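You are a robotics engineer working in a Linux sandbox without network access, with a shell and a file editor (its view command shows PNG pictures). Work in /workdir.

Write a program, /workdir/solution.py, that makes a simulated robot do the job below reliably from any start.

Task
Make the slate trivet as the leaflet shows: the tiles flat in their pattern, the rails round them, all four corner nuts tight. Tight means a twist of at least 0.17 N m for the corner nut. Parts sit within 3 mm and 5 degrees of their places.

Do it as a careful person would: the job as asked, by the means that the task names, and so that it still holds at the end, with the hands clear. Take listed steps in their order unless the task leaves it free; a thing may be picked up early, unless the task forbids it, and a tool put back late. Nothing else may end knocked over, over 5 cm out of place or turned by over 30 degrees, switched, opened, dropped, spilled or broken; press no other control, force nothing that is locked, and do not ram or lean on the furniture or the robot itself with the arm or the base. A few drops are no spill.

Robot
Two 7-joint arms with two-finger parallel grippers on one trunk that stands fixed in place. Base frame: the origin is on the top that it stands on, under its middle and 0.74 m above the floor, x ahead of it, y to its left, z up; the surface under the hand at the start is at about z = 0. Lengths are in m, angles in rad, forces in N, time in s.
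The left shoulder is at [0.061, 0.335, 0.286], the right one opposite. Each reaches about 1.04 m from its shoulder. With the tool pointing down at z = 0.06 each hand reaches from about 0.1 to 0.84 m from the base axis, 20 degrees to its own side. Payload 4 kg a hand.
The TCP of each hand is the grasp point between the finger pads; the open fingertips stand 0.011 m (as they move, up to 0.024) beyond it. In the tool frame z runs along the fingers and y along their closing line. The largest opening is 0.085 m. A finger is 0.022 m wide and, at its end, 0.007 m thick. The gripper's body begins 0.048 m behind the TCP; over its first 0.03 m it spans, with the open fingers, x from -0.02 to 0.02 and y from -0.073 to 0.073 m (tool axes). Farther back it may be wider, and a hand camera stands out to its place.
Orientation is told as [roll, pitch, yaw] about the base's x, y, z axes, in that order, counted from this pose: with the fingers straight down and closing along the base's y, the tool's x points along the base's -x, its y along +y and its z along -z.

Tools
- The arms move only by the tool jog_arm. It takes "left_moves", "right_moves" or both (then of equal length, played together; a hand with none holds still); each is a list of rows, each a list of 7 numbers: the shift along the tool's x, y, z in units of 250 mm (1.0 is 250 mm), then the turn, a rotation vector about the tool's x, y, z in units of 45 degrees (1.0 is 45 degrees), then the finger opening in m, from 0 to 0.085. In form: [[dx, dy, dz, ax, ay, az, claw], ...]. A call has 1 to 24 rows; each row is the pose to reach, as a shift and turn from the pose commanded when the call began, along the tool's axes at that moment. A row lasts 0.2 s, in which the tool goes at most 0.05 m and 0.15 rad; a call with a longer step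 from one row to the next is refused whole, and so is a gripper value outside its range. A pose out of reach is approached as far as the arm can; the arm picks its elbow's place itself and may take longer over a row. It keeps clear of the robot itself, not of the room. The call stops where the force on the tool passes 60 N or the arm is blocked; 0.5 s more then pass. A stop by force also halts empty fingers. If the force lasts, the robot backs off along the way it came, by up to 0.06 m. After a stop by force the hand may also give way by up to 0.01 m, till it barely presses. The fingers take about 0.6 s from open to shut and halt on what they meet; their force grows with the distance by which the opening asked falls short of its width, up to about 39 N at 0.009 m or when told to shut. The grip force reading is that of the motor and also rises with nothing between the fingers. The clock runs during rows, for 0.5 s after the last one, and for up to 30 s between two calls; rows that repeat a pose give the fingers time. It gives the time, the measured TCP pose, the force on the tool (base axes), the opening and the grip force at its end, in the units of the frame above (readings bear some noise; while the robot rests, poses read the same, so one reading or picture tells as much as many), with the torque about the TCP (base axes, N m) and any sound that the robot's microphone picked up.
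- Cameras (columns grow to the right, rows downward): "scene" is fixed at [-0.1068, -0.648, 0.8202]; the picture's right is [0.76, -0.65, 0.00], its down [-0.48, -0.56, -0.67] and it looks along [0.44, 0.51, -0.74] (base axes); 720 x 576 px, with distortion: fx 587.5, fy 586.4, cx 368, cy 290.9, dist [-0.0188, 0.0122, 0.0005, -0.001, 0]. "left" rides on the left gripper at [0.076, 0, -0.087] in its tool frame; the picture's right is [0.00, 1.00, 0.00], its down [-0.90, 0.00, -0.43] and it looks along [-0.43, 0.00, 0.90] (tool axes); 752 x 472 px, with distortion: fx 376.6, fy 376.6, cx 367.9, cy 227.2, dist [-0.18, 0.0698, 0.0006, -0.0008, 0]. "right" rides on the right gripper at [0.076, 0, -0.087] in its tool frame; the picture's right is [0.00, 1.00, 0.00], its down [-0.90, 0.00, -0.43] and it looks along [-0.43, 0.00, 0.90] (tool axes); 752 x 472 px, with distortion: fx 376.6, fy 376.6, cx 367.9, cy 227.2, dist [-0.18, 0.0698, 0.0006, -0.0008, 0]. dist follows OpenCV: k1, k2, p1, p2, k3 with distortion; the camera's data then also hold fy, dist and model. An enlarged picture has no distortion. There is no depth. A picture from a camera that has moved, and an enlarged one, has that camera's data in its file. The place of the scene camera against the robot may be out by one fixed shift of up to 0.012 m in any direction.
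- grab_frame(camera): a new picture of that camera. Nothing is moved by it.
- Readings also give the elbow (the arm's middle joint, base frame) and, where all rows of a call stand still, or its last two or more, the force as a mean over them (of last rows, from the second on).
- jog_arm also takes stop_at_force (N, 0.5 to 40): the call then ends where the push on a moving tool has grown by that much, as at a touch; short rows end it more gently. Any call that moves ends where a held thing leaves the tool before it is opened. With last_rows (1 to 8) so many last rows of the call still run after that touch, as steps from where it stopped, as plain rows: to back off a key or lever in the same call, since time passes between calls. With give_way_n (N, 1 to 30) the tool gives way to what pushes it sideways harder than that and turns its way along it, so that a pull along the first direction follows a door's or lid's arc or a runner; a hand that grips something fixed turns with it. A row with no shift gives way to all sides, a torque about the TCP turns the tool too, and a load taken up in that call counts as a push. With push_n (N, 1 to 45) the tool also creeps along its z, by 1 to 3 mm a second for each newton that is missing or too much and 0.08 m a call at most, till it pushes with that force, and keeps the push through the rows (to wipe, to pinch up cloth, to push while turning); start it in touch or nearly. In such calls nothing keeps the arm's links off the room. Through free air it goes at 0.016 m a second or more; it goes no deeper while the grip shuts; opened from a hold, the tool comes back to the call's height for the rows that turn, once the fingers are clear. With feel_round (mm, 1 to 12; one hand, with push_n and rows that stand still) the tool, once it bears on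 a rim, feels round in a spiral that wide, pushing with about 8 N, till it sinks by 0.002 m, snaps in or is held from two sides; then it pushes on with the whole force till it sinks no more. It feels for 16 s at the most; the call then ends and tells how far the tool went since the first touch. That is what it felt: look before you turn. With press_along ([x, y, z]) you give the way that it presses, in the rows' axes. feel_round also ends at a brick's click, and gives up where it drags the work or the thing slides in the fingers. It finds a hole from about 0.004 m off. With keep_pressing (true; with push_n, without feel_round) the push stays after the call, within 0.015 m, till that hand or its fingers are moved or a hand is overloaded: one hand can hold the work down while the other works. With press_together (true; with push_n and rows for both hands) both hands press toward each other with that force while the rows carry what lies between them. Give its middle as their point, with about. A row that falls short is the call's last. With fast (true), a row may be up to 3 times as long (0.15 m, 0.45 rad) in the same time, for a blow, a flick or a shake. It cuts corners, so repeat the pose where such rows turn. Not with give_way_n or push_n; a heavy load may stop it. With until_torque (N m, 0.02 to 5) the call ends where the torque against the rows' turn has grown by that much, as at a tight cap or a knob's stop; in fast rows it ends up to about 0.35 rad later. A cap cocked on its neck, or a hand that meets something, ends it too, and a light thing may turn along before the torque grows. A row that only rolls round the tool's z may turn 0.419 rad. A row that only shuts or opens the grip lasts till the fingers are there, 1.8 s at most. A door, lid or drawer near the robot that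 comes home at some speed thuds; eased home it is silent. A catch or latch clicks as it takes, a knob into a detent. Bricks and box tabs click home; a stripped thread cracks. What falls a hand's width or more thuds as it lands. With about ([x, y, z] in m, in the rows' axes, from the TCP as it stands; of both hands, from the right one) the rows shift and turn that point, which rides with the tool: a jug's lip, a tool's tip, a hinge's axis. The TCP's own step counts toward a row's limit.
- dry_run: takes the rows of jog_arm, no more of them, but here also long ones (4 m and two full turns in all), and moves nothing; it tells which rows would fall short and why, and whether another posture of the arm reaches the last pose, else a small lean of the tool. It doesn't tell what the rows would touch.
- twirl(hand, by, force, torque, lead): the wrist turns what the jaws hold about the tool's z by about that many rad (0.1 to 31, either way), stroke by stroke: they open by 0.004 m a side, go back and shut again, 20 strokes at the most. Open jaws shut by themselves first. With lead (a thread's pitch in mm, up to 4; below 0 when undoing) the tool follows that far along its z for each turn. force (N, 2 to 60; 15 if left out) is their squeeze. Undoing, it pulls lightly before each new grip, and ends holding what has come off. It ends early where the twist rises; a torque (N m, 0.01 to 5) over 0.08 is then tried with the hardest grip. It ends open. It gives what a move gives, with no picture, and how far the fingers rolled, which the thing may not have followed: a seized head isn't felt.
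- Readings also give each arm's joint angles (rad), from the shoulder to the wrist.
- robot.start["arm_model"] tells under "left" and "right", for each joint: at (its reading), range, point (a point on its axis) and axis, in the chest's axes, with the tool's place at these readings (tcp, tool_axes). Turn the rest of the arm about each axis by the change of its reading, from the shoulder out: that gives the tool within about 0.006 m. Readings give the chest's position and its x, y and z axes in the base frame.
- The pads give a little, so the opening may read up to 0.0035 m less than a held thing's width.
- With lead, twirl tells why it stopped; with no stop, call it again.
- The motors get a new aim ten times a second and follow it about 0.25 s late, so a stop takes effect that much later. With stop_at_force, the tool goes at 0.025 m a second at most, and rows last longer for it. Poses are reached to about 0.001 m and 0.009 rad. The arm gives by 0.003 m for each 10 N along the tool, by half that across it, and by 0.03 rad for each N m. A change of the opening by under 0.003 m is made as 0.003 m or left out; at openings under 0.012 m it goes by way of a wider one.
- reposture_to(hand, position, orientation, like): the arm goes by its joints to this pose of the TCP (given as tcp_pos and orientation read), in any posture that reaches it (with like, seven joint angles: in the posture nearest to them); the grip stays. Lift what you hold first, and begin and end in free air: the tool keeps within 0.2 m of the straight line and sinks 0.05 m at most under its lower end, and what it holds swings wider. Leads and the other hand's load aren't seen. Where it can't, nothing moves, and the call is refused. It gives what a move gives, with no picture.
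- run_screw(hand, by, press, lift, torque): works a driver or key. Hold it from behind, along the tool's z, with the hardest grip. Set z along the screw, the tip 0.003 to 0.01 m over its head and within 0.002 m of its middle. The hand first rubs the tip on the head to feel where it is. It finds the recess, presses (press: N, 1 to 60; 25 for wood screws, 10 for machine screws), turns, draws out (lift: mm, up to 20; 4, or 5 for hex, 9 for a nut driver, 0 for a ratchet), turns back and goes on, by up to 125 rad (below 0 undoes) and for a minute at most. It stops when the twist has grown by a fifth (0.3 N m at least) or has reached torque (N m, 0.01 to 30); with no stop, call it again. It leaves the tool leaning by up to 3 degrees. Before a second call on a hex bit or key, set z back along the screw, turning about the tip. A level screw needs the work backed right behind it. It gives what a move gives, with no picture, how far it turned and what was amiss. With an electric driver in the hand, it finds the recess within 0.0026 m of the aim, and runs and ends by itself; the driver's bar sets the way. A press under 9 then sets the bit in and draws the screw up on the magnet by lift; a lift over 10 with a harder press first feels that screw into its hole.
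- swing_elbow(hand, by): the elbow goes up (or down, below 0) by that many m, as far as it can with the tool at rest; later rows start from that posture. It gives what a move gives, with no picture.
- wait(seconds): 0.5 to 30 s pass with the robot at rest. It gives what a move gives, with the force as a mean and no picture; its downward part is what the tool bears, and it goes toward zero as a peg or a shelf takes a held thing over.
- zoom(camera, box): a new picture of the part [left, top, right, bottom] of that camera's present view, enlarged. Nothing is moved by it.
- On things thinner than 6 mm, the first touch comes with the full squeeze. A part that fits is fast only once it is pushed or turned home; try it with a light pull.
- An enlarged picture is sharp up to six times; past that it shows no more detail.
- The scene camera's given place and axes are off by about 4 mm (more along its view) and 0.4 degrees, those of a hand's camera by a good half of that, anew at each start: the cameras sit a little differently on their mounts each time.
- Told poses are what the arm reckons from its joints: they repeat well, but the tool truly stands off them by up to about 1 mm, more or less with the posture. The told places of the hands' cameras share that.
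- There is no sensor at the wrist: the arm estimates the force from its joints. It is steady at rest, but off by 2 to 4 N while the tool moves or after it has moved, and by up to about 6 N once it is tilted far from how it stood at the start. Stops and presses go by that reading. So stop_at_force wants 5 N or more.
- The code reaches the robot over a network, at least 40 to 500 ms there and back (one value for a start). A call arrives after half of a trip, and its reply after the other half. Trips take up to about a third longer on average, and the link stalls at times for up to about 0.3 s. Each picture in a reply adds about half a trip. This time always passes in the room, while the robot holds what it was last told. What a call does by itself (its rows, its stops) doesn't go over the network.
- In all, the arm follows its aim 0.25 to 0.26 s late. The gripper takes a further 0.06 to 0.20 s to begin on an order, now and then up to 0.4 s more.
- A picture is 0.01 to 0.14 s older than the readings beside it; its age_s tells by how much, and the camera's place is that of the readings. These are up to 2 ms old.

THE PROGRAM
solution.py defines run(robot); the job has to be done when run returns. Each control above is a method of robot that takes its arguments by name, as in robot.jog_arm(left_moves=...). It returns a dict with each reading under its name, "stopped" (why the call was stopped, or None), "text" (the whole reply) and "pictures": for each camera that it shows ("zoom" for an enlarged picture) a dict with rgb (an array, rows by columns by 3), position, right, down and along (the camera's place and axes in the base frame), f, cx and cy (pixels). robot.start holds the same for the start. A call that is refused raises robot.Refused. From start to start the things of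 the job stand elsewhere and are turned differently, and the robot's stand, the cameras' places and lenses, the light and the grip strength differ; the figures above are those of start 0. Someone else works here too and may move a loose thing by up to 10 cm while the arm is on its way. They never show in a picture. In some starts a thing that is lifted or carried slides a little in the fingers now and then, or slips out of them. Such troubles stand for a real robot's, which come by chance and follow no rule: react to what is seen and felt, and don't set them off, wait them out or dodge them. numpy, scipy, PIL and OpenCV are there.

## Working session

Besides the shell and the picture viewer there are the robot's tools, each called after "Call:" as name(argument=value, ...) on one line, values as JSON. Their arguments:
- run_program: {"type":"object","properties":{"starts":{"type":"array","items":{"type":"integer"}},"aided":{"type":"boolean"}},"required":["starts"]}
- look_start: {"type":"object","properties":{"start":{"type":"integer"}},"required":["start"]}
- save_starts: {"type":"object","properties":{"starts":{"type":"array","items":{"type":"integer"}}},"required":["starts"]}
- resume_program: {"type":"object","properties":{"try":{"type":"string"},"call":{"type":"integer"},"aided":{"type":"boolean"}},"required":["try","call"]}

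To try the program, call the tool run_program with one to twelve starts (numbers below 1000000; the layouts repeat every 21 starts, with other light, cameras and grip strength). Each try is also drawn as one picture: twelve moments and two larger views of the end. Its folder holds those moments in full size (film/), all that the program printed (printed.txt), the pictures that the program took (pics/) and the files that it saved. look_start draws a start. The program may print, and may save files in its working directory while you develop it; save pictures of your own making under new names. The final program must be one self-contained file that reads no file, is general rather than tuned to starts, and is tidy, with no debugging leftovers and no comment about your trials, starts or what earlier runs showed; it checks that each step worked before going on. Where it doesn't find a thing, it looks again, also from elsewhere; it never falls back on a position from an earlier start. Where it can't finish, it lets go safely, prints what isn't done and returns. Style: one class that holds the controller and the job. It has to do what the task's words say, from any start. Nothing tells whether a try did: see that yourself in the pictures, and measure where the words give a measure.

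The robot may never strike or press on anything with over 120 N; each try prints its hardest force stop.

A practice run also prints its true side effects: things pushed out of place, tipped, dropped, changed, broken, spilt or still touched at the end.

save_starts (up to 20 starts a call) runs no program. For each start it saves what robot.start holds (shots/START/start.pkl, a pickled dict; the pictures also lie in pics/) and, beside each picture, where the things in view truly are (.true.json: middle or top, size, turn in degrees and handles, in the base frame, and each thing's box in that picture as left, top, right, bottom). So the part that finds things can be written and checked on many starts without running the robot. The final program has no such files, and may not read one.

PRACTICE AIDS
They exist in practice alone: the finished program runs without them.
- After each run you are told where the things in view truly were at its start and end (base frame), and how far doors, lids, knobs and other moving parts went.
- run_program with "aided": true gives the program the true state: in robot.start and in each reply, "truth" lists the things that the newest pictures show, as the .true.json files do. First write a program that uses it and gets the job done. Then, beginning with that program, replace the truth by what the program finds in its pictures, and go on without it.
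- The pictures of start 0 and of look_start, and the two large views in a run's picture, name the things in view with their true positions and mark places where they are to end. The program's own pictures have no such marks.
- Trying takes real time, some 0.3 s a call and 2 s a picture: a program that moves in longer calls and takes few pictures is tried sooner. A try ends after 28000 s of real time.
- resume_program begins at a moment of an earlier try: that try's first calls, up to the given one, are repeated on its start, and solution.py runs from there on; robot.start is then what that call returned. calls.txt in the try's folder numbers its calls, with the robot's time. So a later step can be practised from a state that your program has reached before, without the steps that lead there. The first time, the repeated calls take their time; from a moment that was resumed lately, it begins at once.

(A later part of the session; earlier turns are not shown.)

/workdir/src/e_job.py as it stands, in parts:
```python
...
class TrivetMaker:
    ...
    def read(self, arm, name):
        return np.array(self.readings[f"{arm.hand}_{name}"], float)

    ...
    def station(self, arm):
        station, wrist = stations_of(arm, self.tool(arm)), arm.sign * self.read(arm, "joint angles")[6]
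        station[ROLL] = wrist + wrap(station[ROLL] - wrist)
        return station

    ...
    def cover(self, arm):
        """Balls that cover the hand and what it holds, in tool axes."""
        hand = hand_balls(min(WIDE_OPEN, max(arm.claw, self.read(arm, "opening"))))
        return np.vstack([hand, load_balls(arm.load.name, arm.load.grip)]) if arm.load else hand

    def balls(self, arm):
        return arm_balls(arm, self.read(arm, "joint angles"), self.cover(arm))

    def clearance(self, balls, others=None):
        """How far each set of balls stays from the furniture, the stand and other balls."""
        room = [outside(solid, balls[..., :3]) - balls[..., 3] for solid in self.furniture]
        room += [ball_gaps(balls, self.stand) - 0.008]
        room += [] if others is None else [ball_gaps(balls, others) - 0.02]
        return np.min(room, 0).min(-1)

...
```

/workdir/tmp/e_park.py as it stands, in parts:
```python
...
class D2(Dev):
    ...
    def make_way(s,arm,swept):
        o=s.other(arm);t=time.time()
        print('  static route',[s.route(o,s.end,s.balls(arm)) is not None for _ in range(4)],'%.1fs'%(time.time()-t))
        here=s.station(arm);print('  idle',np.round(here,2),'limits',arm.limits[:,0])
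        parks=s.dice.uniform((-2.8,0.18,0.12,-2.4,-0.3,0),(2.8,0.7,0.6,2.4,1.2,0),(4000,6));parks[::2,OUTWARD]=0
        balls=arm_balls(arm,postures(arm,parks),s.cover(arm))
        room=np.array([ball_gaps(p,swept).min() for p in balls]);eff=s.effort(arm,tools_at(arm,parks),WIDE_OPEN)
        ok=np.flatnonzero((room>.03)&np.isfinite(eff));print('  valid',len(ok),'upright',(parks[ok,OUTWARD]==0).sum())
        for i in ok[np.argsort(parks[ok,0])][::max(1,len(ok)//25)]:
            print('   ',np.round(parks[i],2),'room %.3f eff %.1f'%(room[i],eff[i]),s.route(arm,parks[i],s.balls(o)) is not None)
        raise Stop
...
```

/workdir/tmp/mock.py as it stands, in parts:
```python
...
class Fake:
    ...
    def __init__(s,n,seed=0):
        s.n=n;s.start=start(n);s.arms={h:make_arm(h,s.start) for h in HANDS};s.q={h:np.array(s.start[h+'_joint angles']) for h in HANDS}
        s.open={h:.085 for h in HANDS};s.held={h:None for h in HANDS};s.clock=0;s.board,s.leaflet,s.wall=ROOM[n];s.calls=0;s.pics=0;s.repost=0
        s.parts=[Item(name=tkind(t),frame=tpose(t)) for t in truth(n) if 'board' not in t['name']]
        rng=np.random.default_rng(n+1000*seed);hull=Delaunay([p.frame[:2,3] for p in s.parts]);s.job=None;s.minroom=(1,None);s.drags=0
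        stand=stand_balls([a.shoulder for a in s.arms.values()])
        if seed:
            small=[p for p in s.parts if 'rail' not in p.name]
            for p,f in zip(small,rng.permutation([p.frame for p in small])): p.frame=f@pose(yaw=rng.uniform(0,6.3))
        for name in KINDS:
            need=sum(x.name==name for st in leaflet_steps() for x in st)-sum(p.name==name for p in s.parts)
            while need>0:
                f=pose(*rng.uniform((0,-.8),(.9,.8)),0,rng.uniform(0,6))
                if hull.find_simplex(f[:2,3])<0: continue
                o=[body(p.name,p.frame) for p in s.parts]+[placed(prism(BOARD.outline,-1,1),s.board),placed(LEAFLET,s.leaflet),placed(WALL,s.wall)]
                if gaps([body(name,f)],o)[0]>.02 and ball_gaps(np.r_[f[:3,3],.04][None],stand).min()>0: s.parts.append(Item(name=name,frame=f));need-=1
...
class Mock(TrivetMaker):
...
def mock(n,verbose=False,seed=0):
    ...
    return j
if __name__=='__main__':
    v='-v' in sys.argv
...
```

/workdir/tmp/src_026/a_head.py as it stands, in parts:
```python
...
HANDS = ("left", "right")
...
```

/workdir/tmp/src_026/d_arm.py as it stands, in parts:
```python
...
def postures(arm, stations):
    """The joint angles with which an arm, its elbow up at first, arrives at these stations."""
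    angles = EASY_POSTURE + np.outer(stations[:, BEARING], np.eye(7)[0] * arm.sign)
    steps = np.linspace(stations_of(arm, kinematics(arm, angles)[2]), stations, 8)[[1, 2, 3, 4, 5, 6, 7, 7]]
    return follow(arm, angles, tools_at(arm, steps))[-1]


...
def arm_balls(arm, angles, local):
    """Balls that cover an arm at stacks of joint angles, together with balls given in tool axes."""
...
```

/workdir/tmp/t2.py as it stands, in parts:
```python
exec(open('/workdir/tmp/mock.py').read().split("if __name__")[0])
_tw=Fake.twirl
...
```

```bash
cd /workdir && cat > tmp/e_rt.py <<'E'
import sys
args=sys.argv[1:];sys.argv=sys.argv[:1]
exec(open('/workdir/tmp/mock.py').read().split("if __name__")[0])
import traceback,collections
_route=Mock.route
def route(self,arm,end,others=None):
    r=_route(self,arm,end,others)
    if r is None:
        local,start,angles=self.cover(arm),self.station(arm),self.read(arm,'joint angles')
        e=postures(arm,end[None])[0];b=arm_balls(arm,e,local)
        print('   no route',arm.hand,'load' if arm.load else '',start.round(2),angles.round(2),'room %.3f'%self.clearance(self.balls(arm)),'\n        ->',end.round(2),e.round(2),'room %.3f'%self.clearance(b),'others' if others is not None else '',[f.name for f in traceback.extract_stack()[-5:-1]])
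    return r
Mock.route=route
_watch=Fake.watch
def watch(s,h):
    before=s.minroom;_watch(s,h)
    if s.minroom[0]<min(before[0],-0.012): print('   tight',h,s.minroom,s.job.station(s.job.arms[HANDS.index(h)]).round(2),[f.name for f in traceback.extract_stack()[-9:-3]])
Fake.watch=watch
for a in args: mock(int(a.split('.')[0]),False,int((a+'.0').split('.')[1]))
E
export OMP_NUM_THREADS=1 OPENBLAS_NUM_THREADS=1; (python tmp/e_rt.py 7.0 7.5 > tmp/m0.txt &  python tmp/e_rt.py 11.1 18.2 13.2 > tmp/m1.txt; wait); cat tmp/m0.txt tmp/m1.txt | cut -c1-210
```

```text
  147.4 s  pre-drag orange tile [-0.023 -0.105] by [-0.024  0.008  0.   ]
   no route left  [-1.18  0.39  0.18  1.89  0.    0.  ] [ 1.55  0.35  0.49  1.9  -0.2   0.93 -1.67] room 0.060 
        -> [-1.53  0.5   0.05  1.01 -0.21 -0.34] [ 1.56  0.79  0.06  1.68 -0.47  0.95 -0.67] room -0.005  ['advance', 'drag', 'feel_top', 'travel']
  153.2 s  the left hand has no clear way
  157.9 s  pre-drag orange tile [-0.023 -0.105] by [ 0.072 -0.12   0.   ]
  423.0 s  costly pick grey tile [0.025 0.167] 32 left [-2.28  0.28  0.03 -0.54 -0.43  0.26] relay False
   no route left load [-2.28  0.28  0.03 -0.54 -0.43  0.26] [ 2.14  0.7  -0.19  2.41  0.67  0.6  -0.14] room 0.009 
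        -> [-1.1   0.5   0.09 -1.25 -0.16  0.47] [ 1.07  0.76 -0.05  1.63  0.61  1.02  0.85] room 0.060  ['deliver', 'deliver', 'lay', 'travel']
  437.1 s  the left hand has no clear way
   no route left load [-2.28  0.28  0.09 -0.54 -0.43  0.26] [ 2.04  0.49 -0.31  2.38  0.51  0.82  0.03] room 0.039 
        -> [-0.67  0.7   0.09  1.46 -0.06 -0.5 ] [ 0.7   1.22  0.12  0.58 -0.61  1.45 -1.33] room 0.060  ['deliver', 'deliver', 'lay', 'travel']
  438.9 s  the left hand has no clear way
   no route left load [-2.28  0.28  0.09 -0.54 -0.43  0.26] [ 2.04  0.49 -0.31  2.38  0.51  0.82  0.03] room 0.039 
        -> [-1.1   0.73  0.09 -1.25 -0.16  0.48] [ 1.1   1.43 -0.02  0.09  0.5   1.77  1.32] room 0.060  ['deliver', 'deliver', 'lay', 'travel']
  439.4 s  the left hand has no clear way
   no route left load [-2.28  0.28  0.09 -0.54 -0.43  0.26] [ 2.04  0.49 -0.31  2.38  0.51  0.82  0.03] room 0.039 
        -> [-0.48  0.5   0.09  1.27 -0.15 -0.48] [ 0.51  0.75  0.06  1.64 -0.61  1.01 -0.85] room 0.025  ['deliver', 'deliver', 'lay', 'travel']
  439.9 s  the left hand has no clear way
   no route left load [-2.28  0.28  0.09 -0.54 -0.43  0.26] [ 2.04  0.49 -0.31  2.38  0.51  0.82  0.03] room 0.039 
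        -> [-1.32  0.5   0.1  -0.34 -0.47  0.17] [ 1.31  0.74 -0.01  1.65  0.18  1.23  0.24] room 0.060  ['deliver', 'deliver', 'put_down', 'travel']
  440.4 s  the left hand has no clear way
  488.2 s  pre-drag grey tile [0.099 0.03 ] by [ 0.072 -0.056  0.   ]
  564.7 s  pre-drag short rail [ 0.56 -0.24] by [ 0.016 -0.016  0.   ]
  824.5 s  costly pick nut [ 0.0557 -0.1416] 45 left [-1.58  0.47  0.03 -1.38 -0.    0.  ] relay False
 1058.3 s  relay nut
 1295.3 s  relay nut
 1523.6 s  the trivet is finished
== start 7.0: clock 1524 cpu 36 calls 477 pics 106 repost 6 drags 17 minroom (0.002, 489, 0.002)
  222.7 s  pre-drag green tile [-0.023 -0.105] by [ 0.12  -0.088  0.   ]
  369.1 s  costly pick beige tile [0.025 0.167] 33 left [-2.16  0.3   0.03 -0.45 -0.45  0.22] relay False
   tight left (-0.018, 375, -0.018) [-2.16  0.3   0.1  -0.45 -0.45  0.22] ['pick', 'pick', 'settle', 'move', 'play', 'jog']
   tight left (-0.02, 376, -0.02) [-2.16  0.3   0.05 -0.45 -0.45  0.22] ['advance', 'pick', 'pick', 'lower', 'play', 'jog']
   tight left (-0.022, 376, -0.022) [-2.16  0.3   0.05 -0.45 -0.45  0.22] ['advance', 'pick', 'pick', 'lower', 'play', 'jog']
   tight left (-0.024, 376, -0.024) [-2.16  0.3   0.05 -0.45 -0.45  0.22] ['advance', 'pick', 'pick', 'lower', 'play', 'jog']
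   tight left (-0.027, 376, -0.027) [-2.16  0.3   0.05 -0.45 -0.45  0.22] ['advance', 'pick', 'pick', 'lower', 'play', 'jog']
   tight left (-0.029, 376, -0.029) [-2.16  0.3   0.05 -0.45 -0.45  0.22] ['advance', 'pick', 'pick', 'lower', 'play', 'jog']
  498.0 s  pre-drag grey tile [0.099 0.03 ] by [0.096 0.    0.   ]
  577.7 s  pre-drag short rail [ 0.56 -0.24] by [ 0.    -0.016  0.   ]
  829.5 s  costly pick nut [0.1086 0.1282] 33 right [ 1.47  0.46  0.03  0.76 -0.    0.  ] relay False
 1060.6 s  relay nut
 1294.7 s  relay nut
 1524.4 s  the trivet is finished
== start 7.5: clock 1524 cpu 25 calls 467 pics 105 repost 11 drags 16 minroom (-0.029, 377, -0.029)
   no route left  [-0.49  0.3   0.16  2.16  0.    0.  ] [ 0.95  0.21  0.54  2.19 -0.15  0.78 -1.98] room 0.056 
        -> [1.83 0.22 0.19 2.   0.   0.  ] [-1.45 -0.06  0.36  2.34  0.03  0.86 -2.03] room 0.040 others ['pick', 'pick', 'travel', 'make_way']
   no route left  [-0.49  0.3   0.16  2.16  0.    0.  ] [ 0.95  0.21  0.54  2.19 -0.15  0.78 -1.98] room 0.056 
        -> [ 1.52  0.2   0.15 -1.18  0.    0.  ] [-1.81  0.   -0.28  2.45  0.    0.69  1.19] room 0.031 others ['pick', 'pick', 'travel', 'make_way']
   no route left  [ 1.47  0.22  0.18  2.13  0.   -0.  ] [-0.04 -0.17  1.33  2.38  0.23  0.82 -2.4 ] room 0.017 
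        -> [-1.41  0.3   0.1  -0.36 -0.47  0.17] [ 1.4   0.46 -0.    2.31  0.23  0.85  0.17] room 0.038  ['advance', 'pick', 'pick', 'travel']
  362.8 s  the left hand has no clear way
  363.8 s  costly pick black tile [0.138 0.185] 31 left [-1.41  0.3   0.03 -0.36 -0.47  0.17] relay False
   no route left  [ 1.47  0.22  0.18  2.13  0.   -0.  ] [-0.04 -0.17  1.33  2.38  0.23  0.82 -2.4 ] room 0.017 
        -> [-1.41  0.3   0.1  -0.36 -0.47  0.17] [ 1.4   0.46 -0.    2.31  0.23  0.85  0.17] room 0.038  ['advance', 'pick', 'pick', 'travel']
  363.8 s  the left hand has no clear way
  364.3 s  costly pick black tile [0.138 0.185] 39 left [-1.41  0.3   0.03 -0.36 -0.47  0.17] relay False
   no route left  [ 1.47  0.22  0.18  2.13  0.   -0.  ] [-0.04 -0.17  1.33  2.38  0.23  0.82 -2.4 ] room 0.017 
        -> [-1.41  0.3   0.1  -0.36 -0.47  0.17] [ 1.4   0.46 -0.    2.31  0.23  0.85  0.17] room 0.038  ['advance', 'pick', 'pick', 'travel']
  364.3 s  the left hand has no clear way
   no route left  [ 1.47  0.22  0.18  2.13  0.   -0.  ] [-0.04 -0.17  1.33  2.38  0.23  0.82 -2.4 ] room 0.017 
        -> [-1.    0.25  0.08  0.15 -0.4  -0.06] [ 0.98  0.43 -0.02  2.48 -0.09  0.64 -0.07] room 0.049  ['persist', 'advance', 'look_closely', 'travel']
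  364.8 s  the left hand has no clear way
  365.3 s  costly pick black tile [0.138 0.185] 47 left [-1.41  0.3   0.03 -0.36 -0.47  0.17] relay False
  415.4 s  pre-drag black tile [ 0.929 -0.26 ] by [-0.12  -0.024  0.   ]
 1226.1 s  relay nut
 1460.1 s  the trivet is finished
== start 11.1: clock 1460 cpu 30 calls 444 pics 98 repost 8 drags 13 minroom (-0.008, 6, -0.008)
  173.9 s  costly pick green tile [ 0.067 -0.163] 30 right [ 0.61  0.29  0.02  2.53 -0.65  0.46] relay True
  190.5 s  relay green tile
   no route left load [-0.66  0.25  0.02 -1.1   0.    0.  ] [ 0.71  0.54  0.07  2.49 -0.32  0.12  1.43] room 0.060 
        -> [-0.86  0.73  0.09  0.92 -0.    0.  ] [ 0.84  1.49  0.24 -0.18 -0.24  1.83 -0.94] room 0.060  ['deliver', 'deliver', 'lay', 'travel']
  313.6 s  the left hand has no clear way
   no route left load [-0.66  0.3   0.22 -0.67  0.   -0.  ] [ 0.51  0.09 -0.16  2.06  0.02  0.99  0.65] room 0.060 
        -> [-0.86  0.73  0.09  0.92 -0.    0.  ] [ 0.84  1.49  0.24 -0.18 -0.24  1.83 -0.94] room 0.060  ['deliver', 'deliver', 'lay', 'travel']
  320.5 s  the left hand has no clear way
   no route left load [-0.52  0.27  0.25 -0.67 -0.   -0.  ] [ 0.42 -0.   -0.09  2.06 -0.    1.08  0.67] room 0.039 
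        -> [-0.86  0.73  0.09  0.92 -0.    0.  ] [ 0.84  1.49  0.24 -0.18 -0.24  1.83 -0.94] room 0.060  ['deliver', 'deliver', 'lay', 'travel']
  321.0 s  the left hand has no clear way
   no route left load [-0.52  0.27  0.25 -0.67 -0.   -0.  ] [ 0.42 -0.   -0.09  2.06 -0.    1.08  0.67] room 0.039 
        -> [-0.86  0.73  0.09  0.92 -0.    0.  ] [ 0.84  1.49  0.24 -0.18 -0.24  1.83 -0.94] room 0.060  ['deliver', 'deliver', 'lay', 'travel']
  321.5 s  the left hand has no clear way
   no route left  [-0.64  0.33  0.09  0.24 -0.   -0.  ] [ 0.62  0.41 -0.02  2.18  0.02  0.55 -0.25] room 0.060 
        -> [1.85 0.21 0.16 0.24 0.   0.  ] [-1.82  0.01  0.03  2.43 -0.    0.7  -0.23] room 0.041 others ['pick', 'pick', 'travel', 'make_way']
   no route left  [-0.64  0.33  0.09  0.24 -0.   -0.  ] [ 0.62  0.41 -0.02  2.18  0.02  0.55 -0.25] room 0.060 
        -> [1.57 0.2  0.21 0.24 0.   0.  ] [-1.55 -0.12  0.02  2.32  0.    0.94 -0.23] room 0.025 others ['pick', 'pick', 'travel', 'make_way']
  510.1 s  relay short rail
  978.7 s  relay nut
 1212.3 s  relay nut
 1439.6 s  the trivet is finished
== start 18.2: clock 1440 cpu 26 calls 457 pics 105 repost 3 drags 16 minroom (-0.012, 0, -0.012)
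  189.6 s  pre-drag green tile [0.065 0.228] by [ 0.04 -0.04  0.  ]
   tight left (-0.013, 324, -0.013) [-1.48  0.47  0.03  0.33 -0.24 -0.08] ['deliver', 'deliver', 'lay', 'travel', 'play', 'jog']
  378.1 s  pre-drag black tile [0.2009 0.2759] by [ 0.088 -0.064  0.   ]
  393.5 s  pre-drag black tile [0.2889 0.2119] by [-0.072 -0.072  0.   ]
  976.9 s  costly pick nut [0.0967 0.1373] 37 right [ 1.49  0.47  0.03  1.7  -0.    0.  ] relay False
 1194.8 s  costly pick nut [0.1882 0.1892] 40 right [ 1.33  0.53  0.03  2.15 -0.    0.  ] relay False
   no route left  [-0.18  0.3   0.18  0.16  0.   -0.  ] [ 0.26  0.15  0.09  2.14 -0.02  0.85 -0.13] room 0.011 
        -> [1.8  0.29 0.16 0.16 0.   0.  ] [-1.78  0.18  0.03  2.19 -0.01  0.77 -0.15] room 0.022 others ['deliver', 'lay', 'travel', 'make_way']
   no route left  [-0.18  0.3   0.18  0.16  0.   -0.  ] [ 0.26  0.15  0.09  2.14 -0.02  0.85 -0.13] room 0.011 
        -> [ 1.71  0.22  0.2  -0.68  0.    0.  ] [-1.87 -0.05 -0.15  2.32 -0.01  0.88  0.7 ] room 0.036 others ['deliver', 'lay', 'travel', 'make_way']
 1424.8 s  the trivet is finished
== start 13.2: clock 1425 cpu 19 calls 436 pics 98 repost 7 drags 14 minroom (-0.013, 324, -0.013)
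```

```bash
cd /workdir; wc -l src/*.py; cat src/a_head.py
```

```text
   367 src/a_head.py
   212 src/b_vision.py
   231 src/c_find.py
   197 src/d_arm.py
  1136 src/e_job.py
  2143 total
"""Assemble the slate trivet of the leaflet with two arms and their hand cameras."""
import itertools
from contextlib import suppress
from types import SimpleNamespace as Item

import cv2
import numpy as np
from scipy import ndimage
from scipy.linalg import eigvalsh
from scipy.optimize import least_squares, linprog
from scipy.spatial import Delaunay
from scipy.spatial.distance import cdist
from scipy.spatial.transform import Rotation

HANDS = ("left", "right")
TURN = 2 * np.pi

# The kit (m). Board axes: x along its length, origin in the middle of its top.
BOARD_LENGTH, BOARD_WIDTH, BOARD_HEIGHT, SLAB_HEIGHT = 0.276, 0.192, 0.020, 0.0163
FIELD_X, FIELD_Y = 0.112, 0.070
STUD_X, STUD_Y, STUD_HEIGHT, STUD_RADIUS = 0.125, 0.083, 0.029, 0.003
TILE_HEIGHT, TILE_INSET = 0.012, 0.0007
RAIL_WIDTH, RAIL_HEIGHT, LAP_LENGTH, HOLE_RADIUS = 0.026, 0.016, 0.0265, 0.0037
NUT_RADIUS, NUT_HEIGHT, NUT_COLLAR, THREAD_LENGTH, THREAD_PITCH = 0.0127, 0.014, 0.004, 0.006, 0.001
BEVEL = 0.00015
PAGE_WIDTH, PAGE_HEIGHT, PAGE_LEAN, STAND_DEPTH = 0.420, 0.306, 0.51, 0.2
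SHELF_DEPTH, SHELF_HEIGHT = 0.185, 0.63
PAGE_DRAWINGS = list(itertools.product((-0.134, 0, 0.134), (0.046, 0.131, 0.218)))

# The robot (m, rad).
WIDE_OPEN, DRAG_OPENING, PUSH_OPENING, FINGER_HALF, HAND_LENGTH = 0.085, 0.014, 0.03, 0.011, 0.310
ROW_SHIFT, ROW_TURN, MOST_ROWS = 0.04, 0.13, 24
ROW_UNITS = np.repeat([0.25, np.pi / 4], 3)
TOOL_DOWN = np.diag([-1.0, 1.0, -1.0, 1.0])
TRAVEL_HEIGHT = 0.062


# ---------------------------------------------------------------- poses

def pose(x=0.0, y=0.0, z=0.0, yaw=0.0):
    c, s = np.cos(yaw), np.sin(yaw)
    return np.array([[c, -s, 0, x], [s, c, 0, y], [0, 0, 1, z], [0, 0, 0, 1.0]])


def screw(six):
    """The pose with this shift and rotation vector."""
    out = np.eye(4)
    out[:3, :3] = Rotation.from_rotvec(six[3:]).as_matrix()
    out[:3, 3] = six[:3]
    return out


def unscrew(frame):
    return np.r_[frame[:3, 3], Rotation.from_matrix(frame[:3, :3]).as_rotvec()]


def inverse(frame):
    out = np.eye(4)
    out[:3, :3] = frame[:3, :3].T
    out[:3, 3] = -frame[:3, :3].T @ frame[:3, 3]
    return out


def carry(frame, points):
    return np.asarray(points) @ frame[:3, :3].T + frame[:3, 3]


def heading(frame):
    return np.arctan2(frame[1, 0], frame[0, 0])


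def wrap(angle, period=TURN):
    return (angle + period / 2) % period - period / 2


def unit(vectors):
    return vectors / np.maximum(np.linalg.norm(vectors, axis=-1, keepdims=True), 1e-12)


def levelled(frame, z=None):
    return pose(frame[0, 3], frame[1, 3], frame[2, 3] if z is None else z, heading(frame))


def raised(frame, by):
    return pose(z=by) @ frame


def askew(frame):
    return frame[2, 2] < np.cos(0.06)


def tilted(angle):
    """A tool that points down, tipped about its closing line toward its camera's side."""
    return TOOL_DOWN @ screw([0, 0, 0, 0, angle, 0])


# ---------------------------------------------------------------- shapes

EDGE, LINE, RIM = range(3)
UP, DOWN = np.array([0, 0, 1.0]), np.array([0, 0, -1.0])


def rectangle(x0, x1, y0, y1):
    return np.array([[x0, y0], [x1, y0], [x1, y1], [x0, y1]], float)


def circle(x, y, radius, corners):
    angles = np.arange(corners) * TURN / corners
    return np.c_[x + radius * np.cos(angles), y + radius * np.sin(angles)]


def prism(outline, bottom, top):
    """A convex solid over a counter-clockwise outline, with its bounding planes."""
    along = unit(np.roll(outline, -1, 0) - outline)
    outward = np.c_[along[:, 1], -along[:, 0], np.zeros(len(along))]
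    normals = np.vstack([outward, [0, 0, 1], [0, 0, -1]])
    offsets = np.r_[(outward[:, :2] * outline).sum(1), top, -bottom]
    corners = np.vstack([np.c_[outline, np.full(len(outline), z)] for z in (bottom, top)])
    return Item(outline=outline, bottom=bottom, top=top, normals=normals, offsets=offsets, corners=corners)


def placed(solid, frame):
    normals = solid.normals @ frame[:3, :3].T
    return Item(normals=normals, offsets=solid.offsets + normals @ frame[:3, 3], corners=carry(frame, solid.corners))


def outside(solid, points):
    """How far points are outside a convex solid at least (below 0 inside)."""
    return (points @ solid.normals.T - solid.offsets).max(-1)


def hides(solid, points, eye, grow=0.0):
    """Which lines of sight from the points to the eye pass through the solid."""
    near = points @ solid.normals.T - solid.offsets - grow
    far = solid.normals @ eye - solid.offsets - grow
    crossing = near / np.where(np.abs(near - far) < 1e-12, 1e-12, near - far)
    enter = np.where((near > 0) & (far <= 0), crossing, 0).max(1)
    leave = np.where((near <= 0) & (far > 0), crossing, 1).min(1)
    return (enter < leave) & ~((near > 0) & (far > 0)).any(1)


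def gaps(solids, others, shifts=np.zeros((1, 3))):
    """The least gap between solids and others for each shift (below 0 if they overlap); headroom counts fourfold."""
    least, reach = np.full(len(shifts), 0.05), np.abs(shifts).max() * 1.5 + 0.05
    for solid, other in itertools.product(solids, others):
        normals = np.vstack([other.normals, -solid.normals])
        normals = normals * np.where(np.abs(normals[:, 2:]) > 0.99, 4, 1)
        apart = (solid.corners @ normals.T).min(0) - (other.corners @ normals.T).max(0)
        if apart.max() < reach:
            least = np.minimum(least, (apart + shifts @ normals.T).max(1))
    return least


def free_ways(solid, others, shifts):
    """Along which shifts a solid slides without running into others."""
    free = np.ones(len(shifts), bool)
    for other in others:
        allowed = min(0.0, gaps([solid], [other])[0]) - 0.0002
        for share in (0.03, 0.1, 0.2, 0.35, 0.5, 0.65, 0.8, 1.0):
            free &= gaps([solid], [other], share * shifts) > allowed
    return free


def level_grid(reach, step):
    steps = np.arange(-round(reach / step), round(reach / step) + 1) * step
    return np.dstack(np.meshgrid(steps, steps, [0.0])).reshape(-1, 3)


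def strokes(a, b, spacing, face, other, role, trim=0.0012):
    """Short pieces of the edge a-b between two faces: middle, direction, half length, normals, role."""
    a, b = np.array([a, b], float) - BEVEL * (face + other) * (role == EDGE)
    length = np.linalg.norm(b - a)
    trim = min(trim, 0.15 * length)
    count = max(1, int(round((length - 2 * trim) / spacing)))
    half = (length - 2 * trim) / count / 2
    along = (b - a) / length
    return [np.r_[a + along * (trim + (2 * k + 1) * half), along, half, face, other, role] for k in range(count)]


def shape(solids, spacing, extra=(), uprights=True, plain=False):
    """Solids together with the pieces of their edges that lie on the outside; a plain shape has one even colour."""
    rows = []
    for solid in solids:
        count = len(solid.outline)
        own = []
        for k in range(count):
            a, b, side = solid.outline[k], solid.outline[(k + 1) % count], solid.normals[k]
            own += strokes([*a, solid.top], [*b, solid.top], spacing, UP, side, EDGE)
            own += strokes([*a, solid.bottom], [*b, solid.bottom], spacing, DOWN, side, EDGE)
            if uprights:
                own += strokes([*b, solid.bottom], [*b, solid.top], 0.02, solid.normals[(k + 1) % count], side, EDGE)
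        rows += [row for row in own if all(outside(other, row[:3]) > 2 * BEVEL for other in solids if other is not solid)]
    widest = max(solids, key=lambda solid: np.ptp(solid.outline[:, 0]))
    return Item(solids=solids, edges=np.array(rows + list(extra)), outline=widest.outline, top=solids[-1].top,
                body=prism(widest.outline, solids[0].bottom, solids[-1].top), plain=plain)


def joined(pieces):
    """One model out of several, each given with its pose."""
    edges, solids = [], []
    for model, frame in pieces:
        rows = model.edges.copy()
        rows[:, :3] = carry(frame, rows[:, :3])
        for first in (3, 7, 10):
            rows[:, first:first + 3] = rows[:, first:first + 3] @ frame[:3, :3].T
        edges.append(rows)
        solids += [placed(solid, frame) for solid in model.solids]
    return Item(edges=np.vstack(edges), solids=solids, plain=False)


def rim(x, y, z, radius):
    ring = circle(x, y, radius / np.cos(np.pi / 12), 12)
    return [row for a, b in zip(ring, np.roll(ring, -1, 0)) for row in strokes([*a, z], [*b, z], 1, UP, UP, RIM, 0.0003)]


def rail_shape(length, lap_on_top):
    half, side, middle = length / 2, RAIL_WIDTH / 2, length / 2 - LAP_LENGTH
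    low, high = (0, RAIL_HEIGHT / 2), (RAIL_HEIGHT / 2, RAIL_HEIGHT)
    whole, inner = rectangle(-half, half, -side, side), rectangle(-middle, middle, -side, side)
    solids = [prism(inner if lap_on_top else whole, *low), prism(whole if lap_on_top else inner, *high)]
    top = RAIL_HEIGHT if lap_on_top else RAIL_HEIGHT / 2
    return shape(solids, 0.007, rim(half - side, 0, top, HOLE_RADIUS) + rim(side - half, 0, top, HOLE_RADIUS))


def board_shape():
    a, h = FIELD_Y, FIELD_Y / 2
    lines = [((a, 0), (h, h)), ((h, h), (0, a)), ((0, a), (-h, h)), ((-h, h), (-a, 0)), ((0, 0), (h, h)),
             ((0, 0), (-h, h)), ((a, 0), (a, a)), ((a, 0), (a, -a)), ((a, 0), (FIELD_X, 0))]
    marks = [row for sign in (1, -1) for p, q in np.array(lines) * sign
             for row in strokes([*p, 0], [*q, 0], 0.007, UP, UP, LINE, 0.004)]
    slab = prism(rectangle(-BOARD_LENGTH / 2, BOARD_LENGTH / 2, -BOARD_WIDTH / 2, BOARD_WIDTH / 2), -SLAB_HEIGHT, 0)
    return shape([slab], 0.010, marks)


def page_shape():
    xs, ys = np.linspace(-0.201, 0.201, 4), np.linspace(0.007, 0.2735, 4)
    lines = [((x, ys[0]), (x, ys[-1])) for x in xs] + [((xs[0], y), (xs[-1], y)) for y in ys]
    rows = [row for p, q in lines for row in strokes([*p, 0], [*q, 0], 0.02, UP, UP, LINE)]
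    return Item(edges=np.array(rows), solids=[], plain=False)


SQUARE_HALF = FIELD_Y / np.sqrt(8) - TILE_INSET
END_HALF_X, END_HALF_Y = (FIELD_X - FIELD_Y) / 2 - TILE_INSET, FIELD_Y / 2 - TILE_INSET
CORNER_LEG, CORNER_CLIP = FIELD_Y - TILE_INSET * (2 + np.sqrt(2)), 0.004
CORNER_MIDDLE = CORNER_LEG / 3
CORNER_OUTLINE = np.array([[CORNER_CLIP, 0], [CORNER_LEG - CORNER_CLIP, 0], [CORNER_LEG - CORNER_CLIP, CORNER_CLIP],
                           [CORNER_CLIP, CORNER_LEG - CORNER_CLIP], [0, CORNER_LEG - CORNER_CLIP],
                           [0, CORNER_CLIP]]) - CORNER_MIDDLE
SQUARE, END, CORNER = (shape([prism(outline, 0, TILE_HEIGHT)], 0.006, plain=True) for outline in (
    rectangle(-SQUARE_HALF, SQUARE_HALF, -SQUARE_HALF, SQUARE_HALF),
    rectangle(-END_HALF_X, END_HALF_X, -END_HALF_Y, END_HALF_Y), CORNER_OUTLINE))
NUT = shape([prism(circle(0, 0, NUT_RADIUS, 24), NUT_COLLAR, NUT_HEIGHT)], 1, rim(0, 0, NUT_HEIGHT, 0.0034), uprights=False)
BOARD, PAGE = board_shape(), page_shape()
STUDS = [prism(circle(x, y, STUD_RADIUS, 8), 0, STUD_HEIGHT) for x in (STUD_X, -STUD_X) for y in (STUD_Y, -STUD_Y)]
PAGE_MOUNTING = screw([0, 0, 0.003, np.pi / 2 - PAGE_LEAN, 0, 0])
PAGE_TOP = PAGE_HEIGHT * PAGE_MOUNTING[1:3, 1]
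LEAFLET = placed(prism(np.array([[0, 0], [STAND_DEPTH, 0], PAGE_TOP + (0.004, 0), PAGE_TOP]),
                       -PAGE_WIDTH / 2, PAGE_WIDTH / 2), np.eye(4)[[2, 0, 1, 3]])
WALL = prism(rectangle(-3, 3, 0, 1), -1, 3)


def kind(model, period, width, grips, tips=0.002, tilt=0.5, release=0.0005, touches=((0, 0),)):
    """A kind of part.

    period: the turn after which it looks the same (0 for a round one); width: the opening that holds it;
    grips: x, y and yaw of the fingers on it; tips: their height over its bottom; tilt: how far the tool may lean
    when it lays the part; release: how high over its seat it is let go; touches: where fingertips can drag it.
    """
    return Item(shape=model, period=period, width=width, grips=grips, tips=tips, tilt=tilt, release=release,
                touches=touches)


# A rail is held so that the camera looks down on the hole at one end.
CORNER_GRIP = (CORNER_LEG + CORNER_CLIP) / 4 - CORNER_MIDDLE
SQUARE_KIND = kind(SQUARE, np.pi / 2, 2 * SQUARE_HALF, [(0, 0, 0)])
END_KIND = kind(END, np.pi, 2 * END_HALF_X, [(0, 0, np.pi / 2)])
KINDS = {
    "long rail": kind(rail_shape(BOARD_LENGTH, False), np.pi, RAIL_WIDTH, [(-0.06, 0, 0)], 0.005, 0.25, 0.002,
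                      [(0, 0), (0.09, 0), (-0.09, 0)]),
    "short rail": kind(rail_shape(BOARD_WIDTH, True), np.pi, RAIL_WIDTH, [(-0.01, 0, 0)], 0.008, 0.0, 0.0055,
                       [(0, 0), (0.06, 0), (-0.06, 0)]),
    "orange tile": SQUARE_KIND,
    "green tile": SQUARE_KIND,
    "beige tile": kind(CORNER, TURN, (CORNER_LEG - CORNER_CLIP) / np.sqrt(2),
                       [(CORNER_GRIP, CORNER_GRIP, yaw) for yaw in (0.75 * np.pi, -0.25 * np.pi)],
                       touches=[(-0.0025, -0.0025)]),
    "grey tile": END_KIND,
    "black tile": END_KIND,
    "nut": kind(NUT, 0.0, 0.024, [(0, 0, 0)], tilt=0.0, release=THREAD_LENGTH),
}


def leaflet_steps():
    """The leaflet's steps in their order, each with the seats of its parts in board axes.

    A seat keeps where its part was laid, how often that was seen to since, and how often laying it has failed.
    """
    corner, half = FIELD_Y - TILE_INSET - CORNER_MIDDLE, FIELD_Y / 2
    # End tiles keep clear of the short rails, and the first of a pair goes against the long rail to leave room.
    end, snug = (FIELD_X + FIELD_Y) / 2 - 0.0005, half + 0.001
    steps = [[("long rail", pose(0, STUD_Y))],
             [("orange tile", pose(0, half, 0, np.pi / 4))],
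             [("green tile", pose(half, 0, 0, np.pi / 4))],
             [("beige tile", pose(corner, corner, 0, np.pi)), ("beige tile", pose(corner, -corner, 0, np.pi / 2))],
             [("black tile", pose(end, snug))],
             [("grey tile", pose(end, -half))],
             [("short rail", pose(STUD_X, 0, 0, np.pi / 2))],
             [("nut", pose(STUD_X, y, RAIL_HEIGHT)) for y in (STUD_Y, -STUD_Y)]]
    return [[Item(name=name, frame=pose(yaw=turn) @ frame, laid=None, done=False, rounds=0, failures=0)
             for turn in (0, np.pi) for name, frame in step] for step in steps]


def loose_part(name, frame):
    """A part that lies about, how far away it was last seen from, and how often it has been slid or reached for."""
    return Item(name=name, frame=frame, distance=np.inf, slides=0, reaches=0, pressed=False)


def body(name, frame):
    return placed(KINDS[name].shape.body, frame)


def resting(name, frame, solids, margin):
    """How a part at this place comes to rest on the table and on solids; its underside counts wider by the margin."""
    underside = KINDS[name].shape.solids[0]
    points = level_grid(np.abs(underside.outline).max() + 0.004, 0.002)
    points = points[outside(prism(underside.outline, -1, 1), points) < margin]
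    feet, heights = carry(levelled(frame, 0), points), np.zeros(len(points))
    for solid in solids:
        upward = solid.normals[:, 2] > 0.1
        tops = ((solid.offsets[upward] - feet @ solid.normals[upward].T) / solid.normals[upward, 2]).min(1)
        heights = np.maximum(heights, tops * (outside(solid, feet + np.outer(tops, UP)) < 1e-6))
    along, across, z = linprog(UP, -points - UP, -heights, bounds=(None, None)).x
    return levelled(frame, z) @ screw([0, 0, 0, np.arctan(across), -np.arctan(along), 0])


def nearest_turn(name, frame, reference):
    """Of a part's poses that look the same, the one that is turned most like the reference."""
    period, turn = KINDS[name].period, heading(inverse(frame) @ reference)
    return frame @ pose(yaw=turn - wrap(turn, period) if period else turn)


def ways_to_hold(name, most_tilt):
    """Tool poses in a part's axes: one row for each way to hold it, with all its turns that look the same."""
    sort = KINDS[name]
    turns = np.arange(0, TURN - 0.01, sort.period or TURN / 10)
    return np.array([[pose(yaw=turn) @ pose(x, y, sort.tips, yaw)
                      @ pose(-FINGER_HALF * np.sin(tilt), 0, FINGER_HALF * abs(np.sin(tilt)))
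                      @ tilted(tilt) @ pose(z=-tip_length(sort.width)) for turn in turns]
                     for x, y, yaw in sort.grips for tilt in (0, 0.25, -0.25, 0.5, -0.5, 0.8, -0.8)
                     if abs(tilt) <= most_tilt])


def tip_length(opening):
    """How far the fingertips stand beyond the TCP: they swing on links."""
    return 0.0243 - 0.0574 * (1 - np.sqrt(1 - (opening / 0.1148 - 0.1) ** 2))


def finger_solids(tool, opening):
    """Pad and holder of each finger."""
    tip, solids = tip_length(opening), []
    for sign in (1, -1):
        for half, inner, outer, front in ((FINGER_HALF, 0, 0.007, tip), (0.0072, 0.007, 0.0132, tip - 0.006)):
            y0, y1 = sorted((sign * (opening / 2 + inner), sign * (opening / 2 + outer)))
            solids.append(placed(prism(rectangle(-half, half, y0, y1), tip - 0.038, front), tool))
    return solids
```

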